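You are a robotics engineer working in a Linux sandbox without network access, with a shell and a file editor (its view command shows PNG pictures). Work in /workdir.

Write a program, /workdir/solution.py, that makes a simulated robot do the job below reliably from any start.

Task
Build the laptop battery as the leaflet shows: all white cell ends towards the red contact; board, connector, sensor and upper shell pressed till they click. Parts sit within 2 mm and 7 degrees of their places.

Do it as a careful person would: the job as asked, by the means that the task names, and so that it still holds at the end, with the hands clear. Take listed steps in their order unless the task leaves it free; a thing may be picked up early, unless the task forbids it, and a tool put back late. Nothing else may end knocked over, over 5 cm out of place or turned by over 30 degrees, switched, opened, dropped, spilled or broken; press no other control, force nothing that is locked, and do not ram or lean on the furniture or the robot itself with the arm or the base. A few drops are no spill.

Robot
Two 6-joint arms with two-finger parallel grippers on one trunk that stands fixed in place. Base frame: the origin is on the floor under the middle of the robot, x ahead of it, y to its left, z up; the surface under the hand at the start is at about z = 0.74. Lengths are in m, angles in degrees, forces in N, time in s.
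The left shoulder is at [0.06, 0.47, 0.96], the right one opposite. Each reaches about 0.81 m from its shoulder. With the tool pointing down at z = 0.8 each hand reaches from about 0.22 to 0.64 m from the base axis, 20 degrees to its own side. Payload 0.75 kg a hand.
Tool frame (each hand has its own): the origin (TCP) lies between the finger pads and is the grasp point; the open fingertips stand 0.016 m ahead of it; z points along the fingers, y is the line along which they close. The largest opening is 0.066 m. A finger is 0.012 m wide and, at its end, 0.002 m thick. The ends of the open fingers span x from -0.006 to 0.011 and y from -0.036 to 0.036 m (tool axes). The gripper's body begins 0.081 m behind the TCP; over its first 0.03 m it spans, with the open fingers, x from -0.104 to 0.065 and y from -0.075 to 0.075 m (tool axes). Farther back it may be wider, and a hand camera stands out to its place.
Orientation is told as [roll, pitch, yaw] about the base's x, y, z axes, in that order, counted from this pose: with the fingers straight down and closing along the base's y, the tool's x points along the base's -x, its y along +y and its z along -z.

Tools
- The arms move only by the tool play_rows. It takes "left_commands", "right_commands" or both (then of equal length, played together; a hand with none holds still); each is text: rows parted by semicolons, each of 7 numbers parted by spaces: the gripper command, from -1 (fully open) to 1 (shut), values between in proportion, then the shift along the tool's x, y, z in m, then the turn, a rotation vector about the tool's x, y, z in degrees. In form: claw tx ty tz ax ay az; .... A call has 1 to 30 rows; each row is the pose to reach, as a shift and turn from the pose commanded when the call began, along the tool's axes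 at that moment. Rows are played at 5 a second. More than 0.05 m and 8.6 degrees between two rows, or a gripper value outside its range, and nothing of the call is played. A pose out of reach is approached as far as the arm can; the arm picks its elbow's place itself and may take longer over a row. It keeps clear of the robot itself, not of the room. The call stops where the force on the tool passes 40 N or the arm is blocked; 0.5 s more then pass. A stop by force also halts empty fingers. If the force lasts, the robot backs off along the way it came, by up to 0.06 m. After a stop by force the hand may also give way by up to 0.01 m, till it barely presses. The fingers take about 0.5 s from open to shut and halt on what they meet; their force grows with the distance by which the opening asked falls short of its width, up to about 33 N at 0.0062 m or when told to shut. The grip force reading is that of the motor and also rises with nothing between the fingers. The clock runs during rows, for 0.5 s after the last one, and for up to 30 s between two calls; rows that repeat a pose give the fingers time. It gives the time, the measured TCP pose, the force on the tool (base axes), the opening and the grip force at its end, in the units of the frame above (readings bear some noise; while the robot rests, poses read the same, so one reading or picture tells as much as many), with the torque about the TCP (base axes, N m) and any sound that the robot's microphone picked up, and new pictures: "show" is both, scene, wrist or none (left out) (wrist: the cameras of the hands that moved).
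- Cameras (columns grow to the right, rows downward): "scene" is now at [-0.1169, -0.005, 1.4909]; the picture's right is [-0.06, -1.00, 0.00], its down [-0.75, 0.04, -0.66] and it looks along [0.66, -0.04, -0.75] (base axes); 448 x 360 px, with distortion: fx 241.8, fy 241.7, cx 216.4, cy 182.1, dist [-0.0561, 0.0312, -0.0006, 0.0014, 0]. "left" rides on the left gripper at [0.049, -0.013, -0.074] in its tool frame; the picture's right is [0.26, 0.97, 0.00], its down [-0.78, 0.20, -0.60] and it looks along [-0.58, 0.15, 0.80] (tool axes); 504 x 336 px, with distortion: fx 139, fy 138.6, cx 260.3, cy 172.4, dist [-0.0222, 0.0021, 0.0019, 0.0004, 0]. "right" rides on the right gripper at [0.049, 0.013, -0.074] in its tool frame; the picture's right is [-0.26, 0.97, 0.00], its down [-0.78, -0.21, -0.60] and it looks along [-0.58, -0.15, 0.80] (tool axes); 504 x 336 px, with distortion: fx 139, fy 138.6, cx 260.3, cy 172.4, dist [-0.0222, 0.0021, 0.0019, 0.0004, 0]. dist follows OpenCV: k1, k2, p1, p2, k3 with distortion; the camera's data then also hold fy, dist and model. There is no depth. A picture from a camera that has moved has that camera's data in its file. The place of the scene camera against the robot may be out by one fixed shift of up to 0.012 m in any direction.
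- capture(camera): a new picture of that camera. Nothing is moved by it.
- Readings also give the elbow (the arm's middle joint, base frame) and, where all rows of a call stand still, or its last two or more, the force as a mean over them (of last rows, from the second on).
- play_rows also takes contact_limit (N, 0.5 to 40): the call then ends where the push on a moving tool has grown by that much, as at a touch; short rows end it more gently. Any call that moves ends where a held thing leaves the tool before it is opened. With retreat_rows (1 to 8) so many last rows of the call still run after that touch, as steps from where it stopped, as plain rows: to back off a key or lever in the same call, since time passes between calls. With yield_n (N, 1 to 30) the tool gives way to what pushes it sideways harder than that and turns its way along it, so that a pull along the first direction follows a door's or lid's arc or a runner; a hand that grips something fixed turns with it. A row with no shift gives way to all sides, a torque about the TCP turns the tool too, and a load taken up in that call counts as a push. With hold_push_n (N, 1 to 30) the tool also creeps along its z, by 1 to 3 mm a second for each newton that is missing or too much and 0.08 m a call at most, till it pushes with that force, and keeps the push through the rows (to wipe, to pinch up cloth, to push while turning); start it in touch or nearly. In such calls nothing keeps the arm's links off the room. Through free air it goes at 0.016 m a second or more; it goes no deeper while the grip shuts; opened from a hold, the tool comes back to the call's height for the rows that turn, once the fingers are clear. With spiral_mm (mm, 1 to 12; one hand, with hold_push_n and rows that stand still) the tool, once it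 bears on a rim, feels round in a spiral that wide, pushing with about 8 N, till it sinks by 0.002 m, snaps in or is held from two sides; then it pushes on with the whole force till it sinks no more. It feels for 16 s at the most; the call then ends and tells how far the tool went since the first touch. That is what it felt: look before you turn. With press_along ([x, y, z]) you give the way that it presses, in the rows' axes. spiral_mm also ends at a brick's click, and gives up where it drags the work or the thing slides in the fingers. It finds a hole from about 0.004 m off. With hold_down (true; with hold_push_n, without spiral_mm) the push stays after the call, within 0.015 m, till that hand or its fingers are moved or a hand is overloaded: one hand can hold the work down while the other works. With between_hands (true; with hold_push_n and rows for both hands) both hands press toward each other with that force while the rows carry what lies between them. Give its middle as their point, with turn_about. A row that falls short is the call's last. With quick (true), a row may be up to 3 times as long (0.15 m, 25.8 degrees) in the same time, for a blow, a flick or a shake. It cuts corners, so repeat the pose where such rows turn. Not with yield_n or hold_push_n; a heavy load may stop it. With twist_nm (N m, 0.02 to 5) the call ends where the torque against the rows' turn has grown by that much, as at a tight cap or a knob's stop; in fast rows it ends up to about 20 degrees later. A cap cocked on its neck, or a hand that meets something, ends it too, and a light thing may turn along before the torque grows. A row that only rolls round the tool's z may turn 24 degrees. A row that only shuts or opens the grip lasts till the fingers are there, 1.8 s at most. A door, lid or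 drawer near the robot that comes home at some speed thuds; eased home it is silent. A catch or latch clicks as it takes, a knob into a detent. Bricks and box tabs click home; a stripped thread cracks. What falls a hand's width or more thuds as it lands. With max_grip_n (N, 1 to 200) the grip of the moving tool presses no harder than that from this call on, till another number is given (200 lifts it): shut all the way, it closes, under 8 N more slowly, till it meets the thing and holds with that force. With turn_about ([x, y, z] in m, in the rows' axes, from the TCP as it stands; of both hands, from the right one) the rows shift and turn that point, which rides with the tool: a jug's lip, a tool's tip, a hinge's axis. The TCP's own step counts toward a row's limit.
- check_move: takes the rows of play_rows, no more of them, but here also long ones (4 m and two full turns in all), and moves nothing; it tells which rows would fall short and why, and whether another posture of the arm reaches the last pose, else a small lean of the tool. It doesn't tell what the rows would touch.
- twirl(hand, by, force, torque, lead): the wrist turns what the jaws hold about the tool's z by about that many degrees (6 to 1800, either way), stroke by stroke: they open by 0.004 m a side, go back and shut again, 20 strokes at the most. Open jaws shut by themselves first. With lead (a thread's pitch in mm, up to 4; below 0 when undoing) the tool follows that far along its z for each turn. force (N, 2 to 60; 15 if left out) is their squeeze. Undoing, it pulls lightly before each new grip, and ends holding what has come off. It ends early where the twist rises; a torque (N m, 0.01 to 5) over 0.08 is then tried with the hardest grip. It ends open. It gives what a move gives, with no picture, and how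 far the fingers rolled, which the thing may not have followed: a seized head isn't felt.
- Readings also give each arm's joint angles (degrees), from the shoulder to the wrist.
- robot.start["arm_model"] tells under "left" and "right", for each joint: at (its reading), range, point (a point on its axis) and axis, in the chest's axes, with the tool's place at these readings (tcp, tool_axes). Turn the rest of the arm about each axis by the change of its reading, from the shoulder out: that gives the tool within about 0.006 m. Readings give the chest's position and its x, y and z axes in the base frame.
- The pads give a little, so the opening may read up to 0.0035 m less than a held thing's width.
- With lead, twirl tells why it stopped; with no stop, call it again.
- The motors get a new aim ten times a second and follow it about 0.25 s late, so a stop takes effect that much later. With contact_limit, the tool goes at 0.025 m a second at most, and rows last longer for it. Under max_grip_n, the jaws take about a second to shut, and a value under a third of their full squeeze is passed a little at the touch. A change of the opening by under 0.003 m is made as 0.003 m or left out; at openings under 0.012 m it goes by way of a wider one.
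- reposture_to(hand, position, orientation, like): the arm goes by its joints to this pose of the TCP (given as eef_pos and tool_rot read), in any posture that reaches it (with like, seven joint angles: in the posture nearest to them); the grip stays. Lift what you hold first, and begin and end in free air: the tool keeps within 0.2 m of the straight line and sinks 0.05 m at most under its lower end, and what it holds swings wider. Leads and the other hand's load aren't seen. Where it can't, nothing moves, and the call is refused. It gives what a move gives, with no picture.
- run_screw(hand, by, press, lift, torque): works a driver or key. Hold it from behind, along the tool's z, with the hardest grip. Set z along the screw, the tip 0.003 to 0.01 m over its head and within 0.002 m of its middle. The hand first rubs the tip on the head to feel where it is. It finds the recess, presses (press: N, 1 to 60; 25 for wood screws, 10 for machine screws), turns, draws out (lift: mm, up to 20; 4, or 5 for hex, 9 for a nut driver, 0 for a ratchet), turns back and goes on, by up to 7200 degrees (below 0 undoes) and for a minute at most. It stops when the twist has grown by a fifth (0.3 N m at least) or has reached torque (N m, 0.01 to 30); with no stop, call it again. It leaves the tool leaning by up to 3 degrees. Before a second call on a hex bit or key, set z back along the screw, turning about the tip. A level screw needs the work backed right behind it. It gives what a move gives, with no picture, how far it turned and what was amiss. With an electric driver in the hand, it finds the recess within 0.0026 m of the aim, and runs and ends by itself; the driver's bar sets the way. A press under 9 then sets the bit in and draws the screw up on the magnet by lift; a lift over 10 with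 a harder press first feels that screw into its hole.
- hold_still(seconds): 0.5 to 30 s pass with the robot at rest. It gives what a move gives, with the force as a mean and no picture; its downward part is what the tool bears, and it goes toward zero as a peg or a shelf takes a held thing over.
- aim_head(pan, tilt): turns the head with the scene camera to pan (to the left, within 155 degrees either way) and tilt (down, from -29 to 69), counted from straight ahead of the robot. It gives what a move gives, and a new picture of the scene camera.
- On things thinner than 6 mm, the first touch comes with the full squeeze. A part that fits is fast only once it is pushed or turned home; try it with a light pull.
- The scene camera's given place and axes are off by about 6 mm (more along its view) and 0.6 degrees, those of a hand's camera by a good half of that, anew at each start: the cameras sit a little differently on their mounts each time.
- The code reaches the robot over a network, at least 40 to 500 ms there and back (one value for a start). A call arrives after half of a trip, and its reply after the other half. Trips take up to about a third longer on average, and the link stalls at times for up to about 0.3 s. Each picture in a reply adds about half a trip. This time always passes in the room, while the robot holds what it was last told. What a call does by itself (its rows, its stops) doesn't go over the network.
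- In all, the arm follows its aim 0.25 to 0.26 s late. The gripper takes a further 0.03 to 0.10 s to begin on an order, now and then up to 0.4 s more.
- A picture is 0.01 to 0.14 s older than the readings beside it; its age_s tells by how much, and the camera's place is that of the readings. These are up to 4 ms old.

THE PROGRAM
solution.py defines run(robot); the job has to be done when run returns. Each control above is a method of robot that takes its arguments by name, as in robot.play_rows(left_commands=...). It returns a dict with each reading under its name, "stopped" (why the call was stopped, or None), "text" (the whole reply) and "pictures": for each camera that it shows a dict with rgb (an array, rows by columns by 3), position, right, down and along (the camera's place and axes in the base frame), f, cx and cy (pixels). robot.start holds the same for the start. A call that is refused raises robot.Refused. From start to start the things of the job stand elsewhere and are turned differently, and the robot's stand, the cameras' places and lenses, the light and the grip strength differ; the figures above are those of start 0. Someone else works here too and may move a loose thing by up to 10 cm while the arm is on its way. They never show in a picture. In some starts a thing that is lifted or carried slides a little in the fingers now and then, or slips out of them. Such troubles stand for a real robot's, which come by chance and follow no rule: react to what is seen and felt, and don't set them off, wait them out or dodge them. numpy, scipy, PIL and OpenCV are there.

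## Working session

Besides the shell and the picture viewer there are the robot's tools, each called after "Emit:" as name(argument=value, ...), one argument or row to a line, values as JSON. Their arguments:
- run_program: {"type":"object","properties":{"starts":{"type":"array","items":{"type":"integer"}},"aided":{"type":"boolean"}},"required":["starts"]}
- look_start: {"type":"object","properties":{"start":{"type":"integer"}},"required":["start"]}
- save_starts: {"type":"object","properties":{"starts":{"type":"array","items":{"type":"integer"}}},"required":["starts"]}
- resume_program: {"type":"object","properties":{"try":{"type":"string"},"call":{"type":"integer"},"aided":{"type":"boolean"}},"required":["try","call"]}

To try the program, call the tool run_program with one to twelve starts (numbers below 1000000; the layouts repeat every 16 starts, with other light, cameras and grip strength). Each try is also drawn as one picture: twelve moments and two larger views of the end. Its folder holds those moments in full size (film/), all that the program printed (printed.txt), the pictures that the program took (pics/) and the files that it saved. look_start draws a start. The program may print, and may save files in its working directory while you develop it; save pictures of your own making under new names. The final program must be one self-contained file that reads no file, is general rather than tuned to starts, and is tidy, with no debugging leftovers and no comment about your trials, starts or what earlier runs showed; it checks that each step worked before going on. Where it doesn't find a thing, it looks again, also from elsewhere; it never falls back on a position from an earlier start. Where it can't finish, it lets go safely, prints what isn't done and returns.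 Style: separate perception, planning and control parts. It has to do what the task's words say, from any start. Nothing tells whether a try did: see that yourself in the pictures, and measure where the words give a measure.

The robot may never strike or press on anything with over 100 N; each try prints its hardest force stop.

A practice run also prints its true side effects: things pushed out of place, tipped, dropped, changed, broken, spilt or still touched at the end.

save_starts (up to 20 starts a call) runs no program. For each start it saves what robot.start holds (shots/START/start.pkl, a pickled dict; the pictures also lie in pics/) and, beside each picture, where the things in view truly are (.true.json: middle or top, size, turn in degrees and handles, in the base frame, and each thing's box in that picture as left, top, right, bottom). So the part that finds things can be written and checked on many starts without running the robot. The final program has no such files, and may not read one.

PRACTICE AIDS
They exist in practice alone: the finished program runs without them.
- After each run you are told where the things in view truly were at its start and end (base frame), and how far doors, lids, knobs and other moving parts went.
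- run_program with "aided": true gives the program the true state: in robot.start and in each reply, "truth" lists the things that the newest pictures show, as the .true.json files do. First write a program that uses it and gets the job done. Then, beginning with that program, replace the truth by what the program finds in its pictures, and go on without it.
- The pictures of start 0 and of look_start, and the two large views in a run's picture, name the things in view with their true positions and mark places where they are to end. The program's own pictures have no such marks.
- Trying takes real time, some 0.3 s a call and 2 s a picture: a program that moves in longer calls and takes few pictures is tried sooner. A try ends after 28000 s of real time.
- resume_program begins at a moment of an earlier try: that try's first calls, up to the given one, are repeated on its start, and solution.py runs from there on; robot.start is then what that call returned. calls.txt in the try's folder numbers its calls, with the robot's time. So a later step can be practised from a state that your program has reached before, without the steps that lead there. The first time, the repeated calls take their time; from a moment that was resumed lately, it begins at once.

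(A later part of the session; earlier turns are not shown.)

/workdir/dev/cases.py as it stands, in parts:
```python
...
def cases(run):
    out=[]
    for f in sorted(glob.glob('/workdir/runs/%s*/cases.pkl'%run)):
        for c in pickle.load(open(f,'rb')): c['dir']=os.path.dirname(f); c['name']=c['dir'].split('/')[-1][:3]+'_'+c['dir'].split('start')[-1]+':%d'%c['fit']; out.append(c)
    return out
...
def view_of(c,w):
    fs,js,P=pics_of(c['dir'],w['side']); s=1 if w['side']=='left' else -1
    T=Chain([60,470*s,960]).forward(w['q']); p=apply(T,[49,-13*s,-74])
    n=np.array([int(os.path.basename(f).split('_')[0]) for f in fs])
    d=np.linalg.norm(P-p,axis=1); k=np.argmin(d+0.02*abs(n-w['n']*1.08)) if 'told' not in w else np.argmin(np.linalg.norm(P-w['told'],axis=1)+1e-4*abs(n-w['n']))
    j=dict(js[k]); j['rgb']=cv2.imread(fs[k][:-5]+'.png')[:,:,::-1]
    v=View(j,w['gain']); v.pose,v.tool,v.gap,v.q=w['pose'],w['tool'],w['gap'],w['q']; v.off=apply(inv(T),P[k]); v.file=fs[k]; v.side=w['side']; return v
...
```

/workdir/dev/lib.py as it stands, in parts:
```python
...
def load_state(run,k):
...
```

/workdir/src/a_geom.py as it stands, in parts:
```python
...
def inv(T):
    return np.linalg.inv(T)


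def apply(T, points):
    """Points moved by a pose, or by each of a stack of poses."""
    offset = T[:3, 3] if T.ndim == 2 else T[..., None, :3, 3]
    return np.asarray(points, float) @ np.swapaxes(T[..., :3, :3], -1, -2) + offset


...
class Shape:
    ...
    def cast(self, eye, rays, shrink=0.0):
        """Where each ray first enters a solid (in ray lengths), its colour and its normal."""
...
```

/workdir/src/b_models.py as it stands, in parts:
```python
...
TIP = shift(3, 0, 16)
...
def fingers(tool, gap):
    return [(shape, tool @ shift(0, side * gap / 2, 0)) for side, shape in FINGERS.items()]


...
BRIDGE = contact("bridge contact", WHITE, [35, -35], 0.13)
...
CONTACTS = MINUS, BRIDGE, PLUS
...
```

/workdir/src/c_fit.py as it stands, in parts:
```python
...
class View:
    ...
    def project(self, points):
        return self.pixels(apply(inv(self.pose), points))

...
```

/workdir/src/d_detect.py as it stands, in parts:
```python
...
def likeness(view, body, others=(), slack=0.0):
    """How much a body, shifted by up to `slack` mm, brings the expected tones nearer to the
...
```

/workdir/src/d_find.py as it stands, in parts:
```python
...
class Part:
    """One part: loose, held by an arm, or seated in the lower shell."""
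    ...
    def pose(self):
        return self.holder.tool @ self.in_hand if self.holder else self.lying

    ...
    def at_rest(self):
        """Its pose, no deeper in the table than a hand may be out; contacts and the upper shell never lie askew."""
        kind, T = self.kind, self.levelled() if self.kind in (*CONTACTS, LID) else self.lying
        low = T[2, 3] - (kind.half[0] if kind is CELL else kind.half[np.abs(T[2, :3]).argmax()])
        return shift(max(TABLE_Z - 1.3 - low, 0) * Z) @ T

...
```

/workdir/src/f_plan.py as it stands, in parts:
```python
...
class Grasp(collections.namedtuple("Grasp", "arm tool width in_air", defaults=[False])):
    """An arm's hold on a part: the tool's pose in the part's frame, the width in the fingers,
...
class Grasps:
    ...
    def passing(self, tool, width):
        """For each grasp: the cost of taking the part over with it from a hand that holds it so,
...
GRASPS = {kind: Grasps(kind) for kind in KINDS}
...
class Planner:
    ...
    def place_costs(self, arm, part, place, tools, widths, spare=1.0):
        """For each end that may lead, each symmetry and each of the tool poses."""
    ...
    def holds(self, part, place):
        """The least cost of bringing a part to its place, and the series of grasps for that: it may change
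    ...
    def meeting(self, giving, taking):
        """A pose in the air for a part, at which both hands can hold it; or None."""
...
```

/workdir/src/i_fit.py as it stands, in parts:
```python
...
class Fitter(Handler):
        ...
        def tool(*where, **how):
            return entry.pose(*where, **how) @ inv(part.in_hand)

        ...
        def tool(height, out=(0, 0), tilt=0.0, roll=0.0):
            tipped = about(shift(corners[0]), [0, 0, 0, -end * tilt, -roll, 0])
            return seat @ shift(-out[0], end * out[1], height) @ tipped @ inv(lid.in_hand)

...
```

```bash
cd /workdir; sed -n '24,70p;171,252p' runs/023_start118/log.txt | cut -c1-190; sed -n 100,178p src/b_models.py
```

```text
[33 108] plan minus contact 2.2 (left,False) [345.0 -72.5 754.6]
[35 144]  fit 12 lying minus contact agr 0.14 len 229 [-4.0 -3.9 -1.3 0.5 -0.1 -4.8] share 0.43 [0.0]
[35 144]    truth lying err [-4.0 -4.4 -1.7] tool [-3.8 4.8 1.1] start off 0.6 tilt 0 
[36 147]  fit 13 lying minus contact agr 0.15 len 518 [-0.0 -0.2 -1.8 -0.1 -0.2 -1.1] share 0.11 [0.0]
[36 147]    truth lying err [-4.0 -4.6 -3.5] tool [-3.7 5.3 3.0] start off 6.2 tilt 0 UNSEEN
[36 147] TROUBLE the minus contact is not where it was seen
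[49 188] found minus contact (0.73,345,-75,755) (0.44,402,25,749) (0.43,445,10,751) (0.2,460,12,744) (0.14,400,-80,755)
[49 188] plan minus contact 3.3 (left,False) [345.0 -75.0 755.0]
[50 201]  fit 14 lying minus contact agr 0.25 len 226 [-0.3 3.2 0.9 -0.2 0.0 -2.1] share 0.50 [0.0]
[50 201]    truth lying err [-0.3 0.2 0.9] tool [0.0 0.2 -0.9] start off 3.0 tilt 0 
[50 201]  fit 15 lying minus contact agr 0.15 len 241 [4.5 10.4 0.6 0.7 0.2 -1.4] share 0.09 [0.0]
[50 201]    truth lying err [4.5 -3.6 -6.4] tool [-2.1 -3.6 7.5] start off 15.7 tilt 0 UNSEEN
[50 201]  fit 16 lying minus contact agr 0.11 len 289 [-17.8 2.2 -1.6 0.2 -0.1 3.6] share -0.28 [0.0]
[50 201]    truth lying err [-17.8 10.2 -8.6] tool [19.6 10.1 2.0] start off 10.6 tilt 0 UNSEEN
[51 203]  fit 17 lying minus contact agr 0.23 len 504 [0.3 0.1 -0.0 -0.4 0.1 -0.0] share 0.56 [0.0]
[51 203]    truth lying err [0.0 0.4 0.9] tool [-0.3 0.4 -0.8] start off 1.0 tilt 0 
[56 210] at the grasp left [-2.5 2.7 -6.9]
[56 210] TROUBLE the fingers do not get to the minus contact
[58 214] plan minus contact 4.1 (left,False) [345.0 -71.6 755.9]
[60 222]  fit 18 lying minus contact agr 0.14 len 239 [-0.7 -2.9 2.2 0.7 -0.1 -0.1] share 0.53 [0.0]
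[60 222]    truth lying err [-0.7 -2.5 3.1] tool [-0.0 2.5 -3.2] start off 1.0 tilt 0 
[60 222]  fit 19 lying minus contact agr 0.18 len 263 [-0.2 11.7 0.9 0.2 0.0 -4.1] share 0.08 [0.0]
[60 222]    truth lying err [-0.6 1.1 -5.2] tool [-1.5 -1.1 5.0] start off 12.3 tilt 0 
[60 222]  fit 20 lying minus contact agr 0.18 len 263 [-0.9 -10.1 1.5 0.2 0.0 -3.0] share 0.09 [0.0]
[60 222]    truth lying err [-0.5 1.2 -4.7] tool [-1.4 -1.2 4.5] start off 12.9 tilt 0 
[61 224]  fit 21 lying minus contact agr 0.13 len 524 [-0.3 -0.0 0.9 0.9 -0.0 0.1] share 0.48 [0.0]
[61 224]    truth lying err [-0.9 -2.6 4.0] tool [-0.1 2.6 -4.1] start off 4.1 tilt 0 
[68 234] at the grasp left [1.8 -3.1 3.6]
[68 234] TROUBLE the fingers do not get to the minus contact
[70 237] plan minus contact 4.2 (right,False) (left,False) [344.1 -74.6 759.0]
[70 237] pull right [340.4 -92.6 782.0] [0.0 0.0 -1.0] [2.4 63.0 -0.0]
[74 251]  fit 22 lying minus contact agr 0.20 len 220 [1.2 1.9 -2.8 -0.5 -0.1 -0.3] share 0.49 [0.0]
[74 251]    truth lying err [0.2 -0.7 1.2] tool [0.2 0.7 -1.2] start off 4.9 tilt 0 
[74 251]  fit 23 lying minus contact agr 0.10 len 246 [-0.7 8.5 -0.6 0.7 0.1 1.0] share 0.07 [0.0]
[74 251]    truth lying err [-2.0 -5.1 -3.6] tool [-2.0 5.1 3.5] start off 13.9 tilt 0 UNSEEN
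[74 251]  fit 24 lying minus contact agr 0.11 len 247 [1.0 -4.5 0.3 -0.2 0.3 -10.1] share 0.22 [0.0]
[74 251]    truth lying err [0.5 3.9 -2.7] tool [0.5 -3.9 2.7] start off 9.0 tilt 0 
[78 261] pulled [2.4 -2.5 4.1]
[82 267]  fit 25 lying minus contact agr 0.59 len 233 [1.7 -12.8 -1.6 0.6 0.0 -5.3] share -0.03 [0.0]
[82 267]    truth lying err [-0.2 6.6 -3.6] tool [-0.2 -6.6 3.6] start off 19.6 tilt 112 
[82 267] plan minus contact 1.4 (left,False) [347.8 -32.4 747.7]
[85 278]  fit 26 lying minus contact agr 0.13 len 237 [0.9 1.2 -1.2 0.3 -0.1 2.4] share -0.66 [0.0]
[85 278]    truth lying err [0.7 7.8 -4.5] tool [0.3 7.9 4.5] start off 7.4 tilt 112 UNSEEN
[85 278] TROUBLE the minus contact is not where it was seen
[106 341] found minus contact (0.69,408,-65,755) (0.52,405,-115,755) (0.5,340,-108,753) (0.32,405,45,749) (0.22,345,-48,755)
[106 341] plan minus contact 4.3 (right,False) (left,False) [407.5 -65.0 755.0]
[107 356]  fit 27 lying minus contact agr 0.23 len 215 [3.8 2.2 -1.6 0.4 0.1 -1.1] share 0.65 [0.0]
[210 611] === STEP 1 bridge contact cpu 94
[210 611] plan bridge contact 4.2 (right,False) (left,False) [410.0 -75.0 755.0]
[212 624]  fit 63 lying bridge contact agr 0.29 len 216 [1.2 13.2 -0.2 0.7 -0.0 0.8] share 0.06 [0.0]
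[212 624]    truth lying err [69.2 39.2 -0.2] tool [-46.1 -64.8 0.3] start off 72.8 tilt 0 
[213 626]  fit 64 lying bridge contact agr 0.27 len 483 [-0.2 0.9 -1.2 1.4 -0.0 -0.6] share -0.02 [0.0]
[213 626]    truth lying err [69.0 40.1 -1.4] tool [-46.1 -65.1 0.9] start off 79.5 tilt 0 
[220 635] at the grasp right [0.2 0.9 1.1]
[221 637] gap 0.0 of 40.0
[221 637] TROUBLE the fingers have not got the bridge contact
[223 641] plan bridge contact 4.2 (right,False) (left,False) [411.0 -60.9 753.6]
[225 648]  fit 65 lying bridge contact agr 0.34 len 220 [0.6 -1.0 -1.8 -0.3 0.0 -1.2] share -0.79 [0.0]
[225 648]    truth lying err [69.6 39.0 -3.2] tool [45.7 65.4 3.0] start off 79.8 tilt 0 UNSEEN
[225 648]  fit 66 lying bridge contact agr 0.19 len 231 [2.3 -1.1 -0.8 0.1 -0.0 -0.9] share -2.83 [0.0]
[225 648]    truth lying err [70.2 28.0 -9.2] tool [34.8 67.1 9.0] start off 74.3 tilt 0 UNSEEN
[225 648]  fit 67 lying bridge contact agr 0.17 len 270 [3.3 10.7 1.3 -0.0 -0.0 -1.3] share -2.76 [0.0]
[225 648]    truth lying err [73.4 61.7 -7.1] tool [68.7 66.9 6.9] start off 87.1 tilt 0 UNSEEN
[225 648] TROUBLE the bridge contact is not where it was seen
[227 653] plan bridge contact 4.3 (right,False) (left,False) [342.5 -120.0 753.8]
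[229 660]  fit 68 lying bridge contact agr 0.37 len 212 [0.0 17.7 2.0 0.1 -0.0 -0.7] share 0.28 [0.0]
[229 660]    truth lying err [0.5 -1.3 0.8] tool [1.2 -0.7 -0.7] start off 19.0 tilt 0 
[230 662]  fit 69 lying bridge contact agr 0.38 len 484 [-0.3 0.9 -1.3 -0.3 0.0 -0.2] share 0.17 [0.0]
[230 662]    truth lying err [0.2 -0.4 -0.6] tool [0.3 -0.2 0.6] start off 1.6 tilt 0 
[233 667] at the grasp right [-0.2 -0.9 -0.1]
[234 669] gap 38.9 of 40.0
[235 670]  fit 70 held bridge contact agr 0.46 len 295 [0.0 -0.1 -0.1 -0.3 4.0 0.3] share 0.53 [0.0]
[235 670]    truth held err [-0.1 -0.1 -1.7] tool [0.2 0.1 1.7] start off 1.8 tilt 0 
[235 670] plan bridge contact 3.7 (right,False) (left,False) [342.9 -100.1 780.3]
[236 675]  fit 71 held bridge contact agr 0.35 len 291 [0.3 -0.1 0.1 -0.3 0.7 0.1] share -0.29 [0.0]
[236 675]    truth held err [-0.1 -1.4 -1.6] tool [-0.0 -1.4 1.6] start off 2.1 tilt 3 
[242 686]  fit 72 lying bridge contact agr 0.46 len 256 [0.1 -0.2 1.1 -0.2 -0.4 0.2] share 0.20 [0.0]
[242 686]    truth lying err [-0.7 -0.9 -0.2] tool [0.6 -1.0 0.2] start off 1.7 tilt 0 
[242 686]  fit 73 lying bridge contact agr 0.18 len 311 [-9.1 2.7 0.9 -0.0 -0.1 12.3] share -0.33 [0.0]
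[242 686]    truth lying err [-20.6 4.5 -7.4] tool [21.6 0.1 5.8] start off 14.4 tilt 0 UNSEEN
[242 686]  fit 74 lying bridge contact agr 0.64 len 251 [1.8 -6.0 1.2 0.1 -0.4 -1.6] share 0.58 [0.0]
[242 686]    truth lying err [-0.3 -1.0 -0.1] tool [0.1 -1.1 0.1] start off 5.6 tilt 90 
[242 686] plan bridge contact 4.2 (right,False) (left,True) [281.7 -13.0 741.9]
[243 690]  fit 75 lying bridge contact agr 0.45 len 252 [0.3 0.2 0.2 0.0 0.0 -1.7] share 0.68 [0.0]
[243 690]    truth lying err [0.0 -0.9 0.1] tool [-0.2 -0.8 -0.1] start off 1.1 tilt 90 
[244 692]  fit 76 lying bridge contact agr 0.46 len 558 [-0.0 0.1 -0.3 -0.2 -1.1 -0.3] share 0.22 [0.0]
[244 692]    truth lying err [-0.0 -0.8 -0.2] tool [-0.2 -0.8 0.2] start off 0.9 tilt 90 
[247 696] at the grasp right [-0.6 0.2 0.8]
[248 698] gap 39.2 of 40.0
[249 700]  fit 77 held bridge contact agr 0.47 len 339 [-0.4 -0.0 0.3 -0.8 -3.9 -0.9] share -1.21 [0.0]
[249 700]    truth held err [0.1 -0.8 0.1] tool [-0.3 -0.8 -0.1] start off 0.8 tilt 90 UNSEEN
[249 700] plan bridge contact 7.2 (right,False) (right,False) (left,True) [282.1 -10.8 767.1]
[250 704]  fit 78 held bridge contact agr 0.54 len 331 [0.2 -0.0 0.0 -0.7 -3.0 -0.7] share 0.55 [0.0]
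[250 704]    truth held err [0.0 -0.9 -0.3] tool [-0.8 -0.4 0.2] start off 1.3 tilt 86 
[256 714]  fit 79 lying bridge contact agr 0.57 len 278 [-0.5 -2.1 0.3 -0.1 0.5 7.4] share 0.75 [0.0]
[256 714]    truth lying err [-1.0 -0.2 1.4] tool [0.4 -1.0 -1.3] start off 2.2 tilt 85 
[256 714] plan bridge contact 4.4 (right,False) (left,True) [288.0 -18.2 745.4]
[258 723]  fit 80 lying bridge contact agr 0.42 len 255 [0.9 -1.0 -0.4 0.4 0.5 -1.0] share 0.63 [0.0]
[258 723]    truth lying err [-0.0 -1.2 1.0] tool [0.9 0.7 -1.0] start off 1.7 tilt 85 
[259 725]  fit 81 lying bridge contact agr 0.39 len 575 [-0.4 0.3 -0.6 0.4 1.5 0.0] share 0.32 [0.0]
[259 725]    truth lying err [-0.4 -0.9 0.4] tool [0.5 0.9 -0.4] start off 1.6 tilt 85 
[263 730] at the grasp right [0.3 0.2 -0.3]
[264 733] gap 0.0 of 40.0
[264 733] TROUBLE the fingers have not got the bridge contact
[266 736] plan bridge contact 4.7 (right,False) (left,True) [288.6 -18.9 744.4]
[268 743]  fit 82 lying bridge contact agr 0.60 len 239 [16.4 1.7 -1.2 -0.3 -0.3 6.0] share 0.68 [0.0]
[268 743]    truth lying err [-1.0 -0.2 1.2] tool [0.4 -0.9 -1.2] start off 17.7 tilt 90 
[269 745]  fit 83 lying bridge contact agr 0.64 len 551 [0.4 -0.5 -1.1 -0.2 -0.4 -0.0] share 0.29 [0.0]
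[269 745]    truth lying err [-0.6 -0.7 0.1] tool [-0.1 -1.0 -0.1] start off 1.6 tilt 90 
[273 751] at the grasp right [-0.2 0.3 0.9]
[274 753] gap 38.9 of 40.0
[275 755]  fit 84 held bridge contact agr 0.54 len 327 [0.7 -0.1 -0.3 -0.6 -4.8 -0.7] share -0.03 [0.0]
[275 755]    truth held err [-0.5 0.1 0.5] tool [0.4 -0.3 -0.5] start off 0.6 tilt 90 
[275 755] plan bridge contact 8.2 (right,False) (right,False) (left,True) [306.5 -14.9 767.5]
[276 758]  fit 85 held bridge contact agr 0.52 len 328 [-0.0 -0.0 0.1 -0.8 -2.5 -0.1] share 0.52 [0.0]
[276 758]    truth held err [-0.4 -0.0 0.6] tool [0.2 -0.4 -0.6] start off 0.7 tilt 85 
[282 768]  fit 86 lying bridge contact agr 0.62 len 293 [0.2 -0.5 -0.5 0.5 0.9 1.6] share 0.74 [0.0]
[282 768]    truth lying err [-0.5 -0.9 -0.2] tool [-0.6 -0.9 0.1] start off 0.9 tilt 84 
[282 768] plan bridge contact 5.2 (right,False) (left,True) [288.5 -15.9 744.8]
[283 770]  fit 87 lying bridge contact agr 0.56 len 255 [-0.2 0.6 0.1 0.3 0.4 0.9] share 0.71 [0.0]
[283 770]    truth lying err [-0.8 -0.3 -0.1] tool [0.1 -0.8 0.1] start off 1.1 tilt 84 
[284 772]  fit 88 lying bridge contact agr 0.57 len 558 [-0.1 -0.1 0.1 0.7 1.5 -0.0] share 0.62 [0.0]
[284 772]    truth lying err [-0.8 -0.4 -0.1] tool [0.1 -0.9 0.1] start off 0.8 tilt 84 
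[290 780] at the grasp right [0.4 1.4 0.9]
[291 782] gap 38.9 of 40.0
[292 784]  fit 89 held bridge contact agr 0.52 len 334 [-0.2 -0.5 -0.6 2.5 -5.9 -1.8] share 0.32 [0.0]
[292 784]    truth held err [-0.3 -0.2 -0.5] tool [-0.1 -0.3 0.5] start off 1.5 tilt 85 
[292 784] plan bridge contact inf None [286.7 -16.2 769.5]
[292 784] TROUBLE there is no room for the bridge contact
    mouth, tilt: how high over its seat it meets its neighbours, and how steeply it is led in.
    catch: how high over its seat it is held up till it is pressed and clicks; 0 if it has no catch.
    plain: how plainly it shows against the lower shell, and so how far a picture of it there is trusted."""

    def __init__(self, name, shape, half, places, marks, alike=(UPRIGHT,), twins=(),
                 mouth=7.65, tilt=10.0, catch=0.0, base=FLOOR, plain=0.8):
        self.name, self.shape, self.half = name, shape, np.array(half, float)
        self.places = [shift(x, y, base + half[2]) @ turn(Z, angle) for x, y, angle in places]
        self.marks, self.alike, self.twins = marks, np.array(alike), np.array([UPRIGHT, *twins])
        self.mouth, self.tilt, self.catch, self.plain = mouth, tilt, catch, plain
        self.cloud = self.half * np.array(list(itertools.product((-1, 1), np.linspace(-1, 1, 3 + int(half[1] / 8)), (-1, 1))))
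        self.solid = Shape().hull(np.concatenate(shape.corners).clip(-self.half, self.half), GREY)

    def height(self, T):
        """How high its middle is over the ground when it is turned so."""
        return self.half[2] if self is CELL else np.abs(T[2, :3]) @ self.half


def contact(name, colour, places, glare=0.0, plain=0.4):
    """Bright things look a little larger than they are, by their glare."""
    shape = Shape().box(*np.outer(np.add((2, 20, 9), glare), (-1, 1)), colour)
    for k in (-1, 1):
        shape.patch((2 + glare) * k, (-16, 16), (-4.5, 4.5), grey(150))
    marks = Mark(colour, 22, 6, 40, [UPRIGHT]), Mark(colour, 6, 18, 40, [FACE_UP])
    return Kind(name, shape, (2, 20, 9), [(-4.6, y, 90) for y in places], marks, alike=turned(UPRIGHT),
                mouth=RIM - FLOOR, plain=plain)


CHIPS = -32.0, 0.0, 32.0


def board_shape():
    shape = Shape().box((-1, 1), (-50, 50), (-4.4, 9), YELLOW).box((-3.1, 3.1), (-50, 50), (-9, -4.4), grey(68))
    for k, y in itertools.product((-1, 1), CHIPS):
        shape.box((k, 2.55 * k), (y - 6.9, y + 6.9), (-2.2, 6), grey(78))
    return shape


PIN_PITCH = 4.1


def connector_shape():
    shape = Shape().box((-3, 3), (-17, 17), (-12, 12), BLUE)
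    for y in PIN_PITCH * np.arange(-3, 4):
        shape.box((-2, 2), (y - 0.8, y + 0.8), (12, 12.02), (200, 180, 130), False)
    return shape


def sensor_shape():
    return Shape().box((-3.3, 3.3), (-8.3, 8.3), (-9.3, 9.3), ORANGE).patch(-3.3, (-5.2, 5.2), (-2.7, 5.9), (190, 185, 180))


def cell_shape():
    return Rod(9, (-32.5, -23.7, 32.5), (WHITE, GREEN)).disc(0, 0.39, grey(160)).disc(-1, 0.84, grey(160))


def lid_shape():
    shape = Shape().box((-28, 28), (-112, 112), (-7.5, 7.5), grey(114))
    return shape.patch((-20.05, 14.15), (-25.4, 95.15), 7.5, LABEL).patch((17.8, 25.3), (-72.4, -37.7), 7.5, BLACK)


MINUS = contact("minus contact", grey(50), [105], plain=0.2)
BRIDGE = contact("bridge contact", WHITE, [35, -35], 0.13)
PLUS = contact("plus contact", RED, [-105])
BOARD = Kind("control board", board_shape(), (3.1, 50, 9), [(21.5, 51.0, 0)],
             [Mark(YELLOW, 7, 14, 100, turned(FACE_UP), (0, 0, 2))], twins=[turn(X, 180)], tilt=4.0, catch=1.0)
CONNECTOR = Kind("connector", connector_shape(), (3, 17, 12), [(21.5, -55.05, 0)],
                 [Mark(BLUE, 7, 24, 34, [FACE_UP]), Mark(BLUE, 20, 8, 34, [UPRIGHT])], twins=[turn(X, 180)], catch=4.0)
SENSOR = Kind("heat sensor", sensor_shape(), (3, 8, 9), [(21.5, -91.1, 0)],
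              [Mark(ORANGE, 7, 18, 18, turned(FACE_UP, 90)), Mark(ORANGE, 7, 18, 18, turned(FACE_DOWN, 90)[:2] + [UPRIGHT])],
              twins=[turn(X, a) for a in (90, 180, 270)], tilt=17.0, catch=1.0)
CELL = Kind("battery cell", cell_shape(), (9, 32.5, 9),
            [(x, y, 0) for x in (6.35, -15.55) for y in (70, 0, -70)], [Mark(GREEN, 11, 18, 56, turned(UPRIGHT), (0, 4.4, 0))],
            alike=turned(UPRIGHT, 10, Y), twins=[shift(0, 8.8, 0) @ turn(Z, 180)], mouth=18.0, tilt=7.0)
LID = Kind("upper battery shell", lid_shape(), (28, 112, 7.5), [(0, 0, 0)],
           [Mark(LABEL, 15, 34, 120, turned(UPRIGHT), (-3, 35, 7.5))], twins=[shift(-5.9, 69.75, 0) @ turn(Z, 180)],
           mouth=17.0, tilt=0.7, catch=1.0, base=9.0)
CONTACTS = MINUS, BRIDGE, PLUS
KINDS = *CONTACTS, BOARD, CONNECTOR, SENSOR, CELL, LID
```

```bash
cd /workdir; ls runs/023_start118/st | sort -n | tr '\n' ' '; cat dev/lib.py | head -80; grep -n "def trace_move" -A22 dev/trace.py
```

```text
0.pkl 1.pkl import glob,pickle,sys,time,os,json
sys.path.insert(0,'/workdir/dev')
for _f in sorted(glob.glob('/workdir/src/[a-z]_*.py')): exec(compile(open(_f).read(),_f,'exec'))
from mont import mont,bgr,zoom
np.set_printoptions(suppress=True,linewidth=200,precision=2)
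if 'TABLE_TONE' not in globals(): TABLE_TONE=np.array([125.,132,138])
def overlay(view,bodies,others=(),crop=None,z=4,gamma=0.6,reach=400,col=(0,255,0)):
    o=Outline(view,bodies,others,reach)
    px=o.locate(o.edges(bodies))[0] if len(o.edge) else np.zeros((0,2))
    if crop is None:
        lo=np.maximum(px.min(0)-8,0).astype(int); hi=np.minimum(px.max(0)+8,[view.width,view.height]).astype(int); crop=(*lo,*hi)
    im=bgr({'rgb':view.rgb.clip(0,255).astype(np.uint8)},crop,z,False,gamma)
    for u,v in (px-crop[:2]+.5)*z:
        if 0<=u<im.shape[1] and 0<=v<im.shape[0]: im[int(v),int(u)]=col
    return im
def load(run): return pickle.load(open(glob.glob('/workdir/runs/%s/D.pkl'%run)[0],'rb'))
def pic(d): return d['o']['pictures'][d['side']]
def trace_fit(*a): pass
def trace_call(*a): pass
def note(*a): pass
def survey(s):
    D=load('012_start%d'%s); views=[]
    for d in D['views']:
        v=View(d['pic']); v.pose,v.tool,v.gap,v.q,v.side=d['pose'],d['tool'],d['gap'],d['q'],d['side']; views.append(v)
    S=View(D['scene']); S.rgb*=table_gain(S,D['shell'])
    for vs in(views[:9],views[9:]):
        g=np.median([table_gain(v,D['shell']) for v in vs[:4]],0)
        for v in vs: v.rgb*=g
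    return D,views,S
def truth_pose(t):
    T=shift(np.array(t['centre'])*1000); n=t['name']
    if 'contact' in n: return T@turn(Z,t['yaw'])
    if n in('control board','connector','heat sensor'): return T@turn(Z,t['yaw']+270)@turn(Y,t['tilt'])
    return T@turn(Z,t['yaw']+90)@turn(X,0)
def truth_parts(s):
    names={k.name:k for k in KINDS}; seen={}
    for f in sorted(glob.glob('/workdir/shots/%d/pics/*.true.json'%(s%16))):
        for t in json.load(open(f))['things']:
            if t['name'] in names: seen[tuple(t['centre'])]=(names[t['name']],truth_pose(t))
    return list(seen.values())

SHELL_AT=lambda s:np.array([448+50*(s%16 in(9,10,11)),[-40,60,-90,60,160,10,110,10,-40,-40,60,60,-40,-40,110,60][s%16],740.])
class FakeArm:
    def __init__(s,side):
        s.side,s.sign=side,1 if side=='left' else -1; s.chain=Chain([60,470*s.sign,960]); s.calibration=Calibration(s.chain); s.opening=66; s.mishaps=[]
        s.q=s.calibration.posture(pointing([300,380*s.sign,1010],-30*s.sign))
    def solids(s): return []
    tool=property(lambda s:s.calibration.tool(s.q))
def describe(T):
    return 'lean %.0f'%np.degrees(np.arccos(-T[2,2]))
def load_state(run,k):
    S=pickle.load(open(glob.glob('/workdir/runs/%s*/st/%d.pkl'%(run,k))[0],'rb')); B=Bench(); B.shell,B.play=S['shell'],S['play']
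    B.clutter=Clutter.__new__(Clutter); B.clutter.__dict__.update(S['clutter'])
    for d in S['parts']:
        p=Part(KINDS[d['kind']],d['lying']); p.__dict__.update(d,kind=p.kind); p.place=None if d['place'] is None else p.kind.places[d['place']]; B.parts.append(p)
    arms=[FakeArm('left'),FakeArm('right')]
    arms[1].other,arms[0].other=arms
    for a,d in zip(arms,S['arms']): a.calibration.x,a.calibration.P,a.calibration.q=d['cal']; a.mount=d['mount']
    return B,arms,Planner(B,arms)
def trace_case(*a): pass
62:def trace_move(job):
63-    if TR.get('t',0)>LIMIT or TR.get('t',0)-TR['t_step']>STEP_LIMIT: note('OUT OF TIME'); trace_end(); raise Enough
64-_step=trace_step
65-def trace_step(job,kind,place): TR['t_step']=TR.get('t',0); _step(job,kind,place)
66-_run=run
67-def run(robot):
68-    try: _run(robot)
69-    except Enough: print('out of time')
70-TR['cases']=[]
71-def true_frame(B):
72-    y=min((-90,-40,10,60,110,160),key=lambda y:abs(y-B.shell[1,3])); x=min((448,498),key=lambda x:abs(x-B.shell[0,3]))
73-    return B.shell@shift(-x,-y,-740)
74-def trace_case(B,part,views,spread,bodies,tag,T,seen):
75-    start=bodies(np.zeros(len(spread)),UPRIGHT)[0][1]; v=views[-1]; F=true_frame(B); true=None
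76-    ts=[t for t in v.truth if t['name']==part.kind.name]
77-    if ts:
78-        t=min(ts,key=lambda t:np.linalg.norm(apply(F,np.array(t['centre'])*1000)-start[:3,3])); c=apply(F,np.array(t['centre'])*1000)
79-        true=dict(t,at=c); d=T[:3,3]-c
80-        note('   truth',tag,'err',d,'tool',d@v.tool[:3,:3],'start off %.1f'%np.linalg.norm(start[:3,3]-c),'tilt',t['tilt'],'' if seen else 'UNSEEN')
81-    TR['cases'].append(dict(fit=TR['n']-1,tag=tag,kind=KINDS.index(part.kind),start=start,T=T,seen=seen,spread=np.array(spread),true=true,F=F,shell=B.shell,twins=part.twins,
82-        in_hand=part.in_hand,holder_gap=part.holder.gap if part.holder else None,others=[(KINDS.index(p.kind),p.pose) for p in B.parts if p is not part],
83-        views=[dict(n=w.n,side=w.side,pose=w.pose,tool=w.tool,gap=w.gap,gain=w.gain,q=w.q) for w in views]))
84-_end=trace_end
```

```bash
cd /workdir; cat > dev/t118.py <<'E'
from lib import *
from cases import *
B,arms,P=load_state('023_start118',1)
C=cases('023_start118')
for p in list(B.parts):
    if p.kind is BRIDGE: B.parts.remove(p)
place=BRIDGE.places[0]
for lying_fit,held_fit in (76,77),(83,84),(88,89):
    cl=[c for c in C if c['fit']==lying_fit][0]; ch=[c for c in C if c['fit']==held_fit][0]
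    part=Part(BRIDGE,cl['T']); part.lying=part.at_rest(); B.parts.append(part)
    cost,series=P.holds(part,place)
    print('lying',cost,[(g.arm.side,g.in_air,g.width,(g.tool@TIP)[:3,3],g.tool[:3,2],g.tool[:3,1]) for g in series])
    part.holder,part.width=arms[1],40.
    for name,ih in ('before',ch['in_hand']),('after',inv(ch['views'][-1]['tool'])@ch['T']):
        part.in_hand=ih; t=inv(ih)
        cost,series=P.holds(part,place)
        print(' ',name,(t@TIP)[:3,3],t[:3,2],t[:3,1],cost,series and [(g.arm.side,g.in_air) for g in series])
        on,tools=GRASPS[BRIDGE].passing(t,40.)
        ends=P.place_costs(arms[0],part,place,GRASPS[BRIDGE].tools,GRASPS[BRIDGE].widths).min((0,1))+2*GRASPS[BRIDGE].costs
        k=np.argsort(on+ends)[:4]; print('    ',on[k],ends[k],[P.meeting(Grasp(arms[1],t,40.),Grasp(arms[0],tools[j],4.)) is not None for j in k],np.isfinite(on).sum(),np.isfinite(ends).sum())
    B.parts.remove(part)
E
dev/py dev/t118.py
```

```text
lying 3.621340027480272 [('right', False, np.float64(40.0), array([1.13, 0.  , 0.  ]), array([0.98, 0.  , 0.17]), array([0., 1., 0.])), ('left', True, np.float64(4.0), array([ 0. , -7.5,  2. ]), array([ 0.,  0., -1.]), array([-1.,  0.,  0.]))]
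  before [ 2.74 -0.   -3.37] [ 1. -0. -0.] [0. 1. 0.] 3.300931215910761 [('right', False), ('left', True)]
     [0.77 0.77 0.77 0.77] [0.53 0.53 0.71 0.71] [True, True, True, True] 142 50
  after [ 2.44  0.01 -3.77] [ 1.   -0.01 -0.07] [0.01 1.   0.01] 6.156958671556518 [('right', False), ('right', False), ('left', True)]
     [inf inf inf inf] [inf inf inf inf] [True, True, True, True] 86 50
lying 3.3059899610917824 [('right', False, np.float64(40.0), array([ 2., -0., -4.]), array([ 1., -0.,  0.]), array([-0., -1.,  0.])), ('left', True, np.float64(4.0), array([0., 0., 2.]), array([ 0.,  0., -1.]), array([-1.,  0.,  0.]))]
  before [ 2.93 -0.   -3.98] [1. 0. 0.] [-0.  1. -0.] 3.256832018116027 [('right', False), ('left', True)]
     [0.73 0.73 0.73 0.73] [0.53 0.53 0.71 0.71] [True, True, True, True] 112 50
  after [ 3.23  0.08 -3.32] [ 1.   -0.01 -0.08] [0.01 1.   0.01] 6.160439239670367 [('right', False), ('right', False), ('left', True)]
     [inf inf inf inf] [inf inf inf inf] [True, True, True, True] 132 50
lying 3.2928798895740687 [('right', False, np.float64(40.0), array([ 2., -0., -4.]), array([ 1., -0.,  0.]), array([-0., -1.,  0.])), ('left', True, np.float64(4.0), array([0., 0., 2.]), array([ 0.,  0., -1.]), array([-1.,  0.,  0.]))]
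  before [ 3.21 -0.   -3.78] [ 1. -0.  0.] [0. 1. 0.] 3.301551318722302 [('right', False), ('left', True)]
     [0.77 0.77 0.77 0.77] [0.53 0.53 0.71 0.71] [True, True, True, True] 114 50
  after [ 3.75  0.49 -4.  ] [ 0.99  0.04 -0.1 ] [-0.04  1.    0.03] inf None
     [inf inf inf inf] [inf inf inf inf] [True, True, True, True] 102 50
```

```bash
cd /workdir; sed -n '150,275p' src/c_fit.py; cat dev/cases.py; cat dev/seenstat.py; ls runs | tail -60 | tr '\n' ' '
```

```text
            seen = cv2.remap(slope[:, :, k] * weight[..., None], at, None, cv2.INTER_LINEAR)
            total += seen.reshape(len(at), -1) @ (wanted * normals[:, k:k + 1]).ravel()
        return total * 2.5 * view.width_of_edge(smooth) / (np.linalg.norm(wanted, axis=1).sum() + 1e-6)

    def agreement(self, bodies, smooth=0.6):
        if len(self.edge) < 10:
            return 0.0
        edges = self.edges(bodies)
        return float(self.scores(self.points(edges)[None], self.locate(edges)[1], slice(None), smooth)[0])

    def linearise(self, place, x, spread):
        """Some of the points, their normals, and how they move for each parameter's spread."""
        size = np.linalg.norm(self.expected, axis=1)[self.piece]
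        chosen = np.flatnonzero(size >= min(0.3, np.median(size)))
        chosen = chosen[::1 + len(chosen) // 400]
        edges = self.edges(place(x))
        points, normals = self.points(edges)[chosen], self.locate(edges)[1][chosen]
        moves = np.stack([self.points(self.edges(place(x + 0.01 * e)))[chosen] - points for e in np.diag(spread)])
        across = ((self.view.pixels(points + moves) - self.view.pixels(points)) * normals).sum(2)
        return chosen, points, normals, 100 * moves, 100 * across

    def equations(self, place, x, smooth):
        """Normal equations for a step of the parameters x of place(x). The picture's gradient
        is explained by blurred edges whose contrasts are solved for along with the step."""
        view, size = self.view, len(x)
        slope, weight, level = view.slopes(smooth)
        pixels, normals = self.locate(self.edges(place(x)))
        moves = np.stack([((view.pixels(self.points(self.edges(place(x + 0.01 * e)))) - pixels) * normals).sum(1)
                          for e in np.eye(size)], 1) * 100
        width = view.width_of_edge(smooth)
        radius = int(np.ceil(2.4 * width))
        grid = np.array([g for g in itertools.product(range(-radius, radius + 1), repeat=2)
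                         if np.hypot(*g) <= radius + 0.5])
        near = np.rint(pixels).astype(int)[:, None] + grid
        offset = near - pixels[:, None]
        bell = np.exp(-(offset ** 2).sum(2) / (2 * width ** 2)) / (2 * np.pi * width ** 2)
        bell *= self.length[:, None] * view.inside(near, 0)
        flank = bell * (offset * normals[:, None]).sum(2) / width ** 2
        cells, row = np.unique(near[..., 1].clip(0, view.height - 1) * view.width
                               + near[..., 0].clip(0, view.width - 1), return_inverse=True)
        row = (2 * row.reshape(bell.shape)[..., None] + [0, 1]).ravel()
        starts = np.arange(len(pixels) + 1) * 2 * len(grid)

        def spread(values):
            return sparse.csc_matrix(((values[..., None] * normals[:, None]).ravel(), row, starts),
                                     (2 * len(cells), len(pixels)))

        member = sparse.csr_matrix((np.ones(len(pixels)), self.piece, np.arange(len(pixels) + 1)))
        drawn, moved = (spread(bell) @ member).tocsr(), spread(flank)
        seen = slope.reshape(-1, 2, 3)[cells].reshape(-1, 3)
        even = np.repeat(weight.ravel()[cells], 2) * 3.3
        centre = near[:, len(grid) // 2]
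        bright = member.T @ level[centre[:, 1].clip(0, view.height - 1),
                                  centre[:, 0].clip(0, view.width - 1)] / np.bincount(self.piece)
        likely = self.expected * bright[:, None]
        firm = 1 / (0.6 * np.linalg.norm(likely, axis=1) + 0.15 * bright + 3) ** 2
        trust = even
        for _ in range(2):
            weighted = sparse.diags(trust) @ drawn
            solver = splu((weighted.T @ weighted + sparse.diags(firm)).tocsc())
            contrast = solver.solve(weighted.T @ (seen * trust[:, None]) + firm[:, None] * likely)
            left = seen - drawn @ contrast
            used, misfit = trust, (left ** 2).sum(1) * even ** 2
            trust = even / np.sqrt(1 + np.repeat(misfit[::2] + misfit[1::2], 2) * width ** 2 / 0.2)
        H, g = np.zeros((size, size)), np.zeros(size)
        for k in range(3):
            J = (moved @ (contrast[self.piece, k:k + 1] * moves)) * used[:, None]
            cross = weighted.T @ J
            H += J.T @ J - cross.T @ solver.solve(cross)
            g += J.T @ (left[:, k] * used)
        return H, g


class Fit:
    """Fits parameters, which are expected within `spread` of zero, to pictures. A sight is a
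    view, a function from the parameters to (shape, pose) pairs, and bodies that may hide them."""

    def __init__(self, sights, spread, x=None, reach=260.0):
        self.sights, self.spread, self.reach = sights, np.asarray(spread, float), reach
        self.x = np.zeros(len(spread)) if x is None else np.array(x, float)
        self.information = np.zeros((len(spread), len(spread)))
        self.agreement = self.length = 0.0

    def outlines(self):
        found = [(Outline(view, place(self.x), others, self.reach), place) for view, place, others in self.sights]
        return [(outline, place) for outline, place in found if len(outline.edge) >= 10]

    def search(self, scales=(3.0, 1.6, 0.8), swarm=1500):
        """Move to the best agreement that a swarm finds as it is narrowed scale by scale."""
        parts = [(outline, *outline.linearise(place, self.x, self.spread)) for outline, place in self.outlines()]
        if not parts:
            return self
        chance, size = np.random.default_rng(len(parts[0][2])), len(self.x)
        across = np.concatenate([part[-1] for part in parts], 1)
        steps = np.r_[np.zeros((1, size)), chance.normal(size=(swarm, size))]
        for scale in np.repeat(scales, 3):
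            score = np.mean([outline.scores(points + np.tensordot(steps, moves, 1), normals, chosen, scale)
                             for outline, chosen, points, normals, moves, _ in parts], 0)
            best = steps[np.argsort(0.002 * ((steps + self.x / self.spread) ** 2).sum(1) - score)[:20]]
            tight = 4 * np.eye(size) + across @ across.T * size / (across.shape[1] * scale ** 2)
            noise = chance.normal(size=(300, size)) @ np.linalg.inv(np.linalg.cholesky(tight))
            steps = np.r_[best, np.repeat(best, 15, 0) + noise]
        self.x = self.x + best[0] * self.spread
        return self

    def refine(self, smoothing=(1.0, 0.6)):
        prior = np.diag(self.spread ** -2.0)
        for smooth in smoothing:
            outlines = self.outlines()
            for _ in range(5 if outlines else 0):
                H, g = map(sum, zip(*(outline.equations(place, self.x, smooth) for outline, place in outlines)))
                step = np.linalg.solve(H + prior, g - prior @ self.x)
                self.x, self.information = self.x + 1.2 * step, H
                if step @ H @ step < 1.0:
                    break
        return self.rate(outlines)

    def rate(self, outlines):
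        self.length = sum(len(outline.edge) for outline, _ in outlines)
        self.agreement = sum(len(outline.edge) * outline.agreement(place(self.x))
                             for outline, place in outlines) / max(self.length, 1)
        return self

    @property
    def covariance(self):
        return np.linalg.inv(self.information + np.diag(self.spread ** -2.0))
from lib import *
def cases(run):
    out=[]
    for f in sorted(glob.glob('/workdir/runs/%s*/cases.pkl'%run)):
        for c in pickle.load(open(f,'rb')): c['dir']=os.path.dirname(f); c['name']=c['dir'].split('/')[-1][:3]+'_'+c['dir'].split('start')[-1]+':%d'%c['fit']; out.append(c)
    return out
@functools.lru_cache(None)
def pics_of(d,side):
    fs=sorted(glob.glob('%s/pics/*_%s.json'%(d,side)),key=lambda f:int(os.path.basename(f).split('_')[0])); js=[json.load(open(f)) for f in fs]
    return fs,js,np.array([j['position'] for j in js])*1000
def view_of(c,w):
    fs,js,P=pics_of(c['dir'],w['side']); s=1 if w['side']=='left' else -1
    T=Chain([60,470*s,960]).forward(w['q']); p=apply(T,[49,-13*s,-74])
    n=np.array([int(os.path.basename(f).split('_')[0]) for f in fs])
    d=np.linalg.norm(P-p,axis=1); k=np.argmin(d+0.02*abs(n-w['n']*1.08)) if 'told' not in w else np.argmin(np.linalg.norm(P-w['told'],axis=1)+1e-4*abs(n-w['n']))
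    j=dict(js[k]); j['rgb']=cv2.imread(fs[k][:-5]+'.png')[:,:,::-1]
    v=View(j,w['gain']); v.pose,v.tool,v.gap,v.q=w['pose'],w['tool'],w['gap'],w['q']; v.off=apply(inv(T),P[k]); v.file=fs[k]; v.side=w['side']; return v
def crop(v,T,kind,size=420,hmax=65,gamma=.6,flip=-1):
    px=v.project(apply(T,np.concatenate(kind.shape.corners)))
    lo,hi=px.min(0).clip(0),px.max(0).clip(max=(503,335)); m=(lo+hi)/2; h=min(max(hi-lo)/2+6,hmax)
    z=size/2/h*flip; M=np.array([[z,0,size/2-z*m[0]],[0,z,size/2-z*m[1]]])
    im=cv2.warpAffine(v.rgb.clip(0,255).astype(np.uint8)[:,:,::-1],M,(size,size),flags=cv2.INTER_CUBIC)
    return ((im/255.)**gamma*255).astype(np.uint8),M
def draw(im,M,v,bodies,others=(),col=(255,0,255)):
    o=Outline(v,bodies,others,400)
    if len(o.edge):
        for u,w in o.locate(o.edges(bodies))[0]@M[:,:2].T+M[:,2]:
            if 0<=u<im.shape[1]-1 and 0<=w<im.shape[0]-1: im[int(w+.5),int(u+.5)]=col
    return im
import glob,re,numpy as np,cv2,pickle,sys
sys.path.insert(0,'dev')
from lib import *
rows=[]
for d in sorted(glob.glob('runs/02[0-3]_*')):
    if not os.path.exists(d+'/cases.pkl'): continue
    C={c['fit']:c for c in pickle.load(open(d+'/cases.pkl','rb'))}
    for m in re.finditer(r'fit (\d+) (lying|held) (.*?) agr (\S+) len (\d+) \[.*?\] share (\S+)',open(d+'/log.txt').read()):
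        c=C.get(int(m[1]))
        if not c or not c['true']: continue
        p=np.abs(apply(inv(c['shell']),c['start'][:3,3])[:2]); ins=p[0]<36 and p[1]<125
        rows.append((d[5:]+':'+m[1],m[2],c['kind'],float(m[4]),float(m[6]),np.linalg.norm(c['T'][:3,3]-c['true']['at']),ins,c['spread'][0],len(c['views'])))
pickle.dump(rows,open('/tmp/seen.pkl','wb'))
ims=[]
for tag,ins in ('lying',False),('held',None):
  for k in range(8):
    im=np.full((400,400,3),255,np.uint8)
    P=lambda a,s:(int(a*550),int(400-(max(s,-1.9)+2)*130))
    for a in (.1,.2,.3,.4,.5): cv2.line(im,P(a,-2),P(a,1),(220,)*3)
    for s in (-1,-.5,0,.5): cv2.line(im,P(0,s),P(1,s),(220,)*3 if s else (150,)*3)
    for r in rows:
        if r[1]==tag and r[2]==k and ins in(None,r[6]):
            cv2.circle(im,P(r[3],r[4]),2,(0,160,0) if r[5]<4 else (0,0,255) if r[5]>7 else (0,200,230),-1 if r[8]==1 else 1)
    cv2.putText(im,tag+' '+KINDS[k].name,(3,395),0,.5,(0,0,0)); ims.append(im)
mont(ims,4,'v/a.png')
017_start65 017_start67 017_start68 017_start69 017_start71 017_start72 017_start74 017_start75 017_start76 017_start78 017_start79 018_start65 019_start80 019_start81 019_start82 019_start83 019_start85 019_start86 019_start87 019_start89 019_start90 019_start91 019_start93 019_start95 020_start102 020_start105 020_start106 020_start107 020_start109 020_start96 020_start98 020_start99 021_start110 021_start111 021_start112 021_start114 021_start115 021_start121 021_start122 021_start123 022_start113 022_start116 022_start117 022_start130 022_start131 022_start137 022_start138 022_start139 023_start118 023_start119 023_start120 023_start124 023_start125 023_start126 023_start127 023_start128 023_start129 023_start132 023_start146 023_start155 
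```

```bash
cd /workdir; grep -n "def likeness" -B1 -A32 src/*.py | cut -d- -f3- | cut -c1-170; cat > dev/ident.py <<'E'
from lib import *
from cases import *
rows=[]
for run in '019','020','021','022','023':
    C=cases(run)
    for a,c in zip(C,C[1:]):
        if c['tag']=='held' and c['kind']<3 and a['tag']=='lying' and a['kind']==c['kind'] and c['true']:
            v=view_of(c,c['views'][-1]); others=fingers(v.tool,v.gap)
            r=[likeness(v,(k.shape,c['T']),others,0.7) or (0,0) for k in CONTACTS]
            err=np.linalg.norm(c['T'][:3,3]-c['true']['at'])
            s=np.array([x[1] for x in r]); m=s[c['kind']]-np.delete(s,c['kind']).max()
            rows.append((m,c['name'],c['kind'],s,err))
rows.sort(key=lambda r:r[0])
print(len(rows))
for r in rows[:25]: print('%.2f'%r[0],*r[1:4],'%.1f'%r[4])
E
dev/py dev/ident.py
```

```text
src/d_detect.py:44:def likeness(view, body, others=(), slack=0.0):
    """How much a body, shifted by up to `slack` mm, brings the expected tones nearer to the
    picture: as a sum over pixels and as a share. None where too little of it shows."""
    shape, T = body
    corners = apply(inv(view.pose) @ T, np.concatenate(shape.corners))
    pixels = view.pixels(corners).clip(0, (view.width, view.height))
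    if corners[:, 2].mean() < 30 or view.inside(pixels).mean() < 0.5 and np.ptp(pixels, axis=0).min() < 60:
        return None
    step = np.ptp(pixels, axis=0).max() // 90 + 1
    pad = int(round(slack * view.lens[0, 0] / corners[:, 2].mean() / step))
    low = np.floor(pixels.min(0) - 4 * step)
    size = np.ceil((pixels.max(0) - low) / step + 4).astype(int)
    grid = low + step * (np.stack(np.meshgrid(*map(np.arange, 2 * size)), -1) / 2 - 0.25)
    rays, eye, fine = view.rays(grid), view.pose[:3, 3], grid.shape[:2]
    (depth, colour), (behind, backdrop) = cast([body], eye, rays), cast(others, eye, rays)
    shown = (depth < behind) & view.inside(grid, 0).ravel()
    if shown.sum() < max(24, 0.3 * np.isfinite(depth).sum()):
        return None
    window = cv2.warpAffine(cv2.GaussianBlur(view.rgb, (0, 0), 0.4 * step) if step > 1 else view.rgb,
                            np.c_[step * np.eye(2), low - step * pad], tuple(size + 2 * pad),
                            flags=cv2.WARP_INVERSE_MAP | cv2.INTER_LINEAR, borderMode=cv2.BORDER_REPLICATE)

    def coarse(values):
        values = cv2.GaussianBlur(np.float32(values).reshape(*fine, -1), (0, 0), 1.5)
        return cv2.resize(values, tuple(size), interpolation=cv2.INTER_AREA)

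    near = cv2.dilate(coarse(shown), np.ones((7, 7))) > 0.2
    bare = near & (coarse(np.isfinite(depth) | np.isfinite(behind)) < 0.05)
    if bare.any():
        backdrop[np.isinf(behind)] = np.median(window[pad:pad + size[1], pad:pad + size[0]][bare], 0)
    with_it, without = (tones(coarse(c))[near] for c in (np.where(shown[:, None], colour, backdrop), backdrop))
    seen = np.lib.stride_tricks.sliding_window_view(tones(window), near.shape + (3,))[:, :, 0]
    seen = seen[:, :, near].reshape(-1, *with_it.shape)
280
-4.46 021_123:59 1 [-0.43 -4.88 -5.74] 1.9
-4.39 023_155:59 1 [-2.27 -6.66 -9.55] 1.6
-3.88 019_91:63 1 [-0.79 -4.67 -6.49] 0.6
-3.69 022_138:39 1 [-0.26 -3.94 -2.97] 1.2
-3.44 019_90:41 1 [-0.6  -4.04 -5.34] 0.8
-3.09 021_122:75 1 [-1.14 -4.23 -5.87] 3.0
-3.00 023_155:41 1 [-1.2  -4.21 -5.56] 1.3
-2.81 019_90:59 1 [-0.21 -3.02 -2.6 ] 1.1
-2.34 022_113:39 1 [-0.76 -3.1  -4.56] 0.4
-2.31 022_116:36 1 [-0.35 -2.66 -4.72] 2.0
-2.30 019_90:66 1 [-0.88 -3.18 -4.68] 1.0
-2.26 020_106:40 1 [-0.78 -3.04 -3.93] 0.2
-2.19 020_107:61 1 [-0.94 -3.13 -4.55] 0.9
-2.12 020_106:58 1 [-0.4  -2.52 -3.49] 1.1
-2.05 019_87:42 1 [-0.3  -2.35 -2.62] 0.9
-1.92 020_102:38 1 [-1.32 -3.24 -5.59] 1.8
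-1.89 023_132:59 1 [-0.71 -2.6  -4.12] 1.2
-1.56 023_132:41 1 [-0.32 -1.88 -3.4 ] 1.5
-1.37 022_116:54 1 [-0.65 -2.02 -4.11] 1.6
-1.28 020_107:39 1 [-1.52 -2.8  -5.13] 3.2
-1.05 023_132:52 1 [-0.13 -1.18 -1.7 ] 1.4
-0.95 020_102:51 1 [-0.22 -1.17 -1.87] 1.4
-0.89 023_119:39 1 [-0.18 -1.07 -1.65] 1.8
-0.79 019_82:46 1 [-0.19 -0.98 -1.56] 2.3
-0.75 019_95:32 1 [-0.43 -1.18 -1.86] 1.3
```

```bash
cd /workdir; cat > dev/ident2.py <<'E'
from lib import *
from cases import *
rows=[]
def face_tones(v,T,others):
    eye=apply(inv(T),v.pose[:3,3]); s=np.sign(eye)
    pts=np.r_[[(0,y,9*s[2]) for y in np.linspace(-17,17,18)],[(2*s[0],y,7*s[2]) for y in np.linspace(-17,17,18)],[(2*s[0],y,-7*s[2]) for y in np.linspace(-17,17,18)],[(2*s[0],y,z) for y in(-18,18) for z in np.linspace(-6,6,6)]]
    P=apply(T,pts); rays=P-v.pose[:3,3]
    free=np.isinf(cast(others,v.pose[:3,3],rays)[0])
    px=v.project(P)[free].astype(np.float32)
    if len(px)<3: return None
    return cv2.remap(v.rgb.astype(np.float32),px[None],None,cv2.INTER_LINEAR)[0]
for run in '019','020','021','022','023':
    C=cases(run)
    for a,c in zip(C,C[1:]):
        if c['tag']=='held' and c['kind']<3 and a['tag']=='lying' and a['kind']==c['kind'] and c['true']:
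            v=view_of(c,c['views'][-1]); t=face_tones(v,c['T'],fingers(v.tool,v.gap))
            err=np.linalg.norm(c['T'][:3,3]-c['true']['at'])
            if t is None: print(c['name'],'none'); continue
            rows.append((c['kind'],c['name'],np.percentile(t[:,1],75),np.percentile(t[:,0]-t[:,1],75),len(t),err))
for k in range(3):
    r=sorted([x for x in rows if x[0]==k],key=lambda x:x[2]); print(k,len(r))
    for x in r[:5]+r[-5:]: print('   ',x[1],'%.0f %.0f %d %.1f'%x[2:])
    print('   red',np.percentile([x[3] for x in r],[0,2,5,50,95,98,100]))
E
dev/py dev/ident2.py
```

```text
0 87
    023_132:15 33 5 65 0.8
    020_105:14 41 17 66 1.2
    019_87:15 41 14 66 1.9
    023_128:14 42 15 66 0.5
    019_93:14 43 17 66 0.7
    023_125:16 87 14 40 1.3
    023_155:16 89 16 39 0.8
    019_81:21 92 -1 39 2.5
    020_106:14 94 14 39 0.7
    023_118:32 104 22 64 73.5
   red [-1.05 -0.9  -0.74  9.78 17.66 18.48 22.33]
1 145
    022_138:39 92 2 35 1.2
    019_87:42 93 2 38 0.9
    022_116:36 94 3 39 2.0
    023_132:52 95 8 19 1.4
    021_123:59 96 3 41 1.9
    019_89:34 199 18 37 2.2
    021_111:51 200 21 54 1.5
    023_129:60 200 -2 66 0.8
    022_131:57 204 13 52 1.4
    020_99:35 206 5 66 0.5
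   red [-2.05 -1.31 -0.18  8.78 20.33 21.75 24.34]
2 48
    022_138:78 42 47 30 1.1
    020_102:69 50 58 35 1.0
    022_116:72 54 55 34 2.2
    022_116:65 56 101 65 1.1
    019_95:68 57 55 46 1.2
    021_110:68 86 86 39 0.8
    019_86:67 87 76 38 0.6
    021_123:70 87 88 38 2.0
    020_107:72 95 83 38 1.6
    023_155:70 100 90 38 1.0
   red [ 47.18  47.95  51.82  76.08  89.4   91.54 100.66]
```

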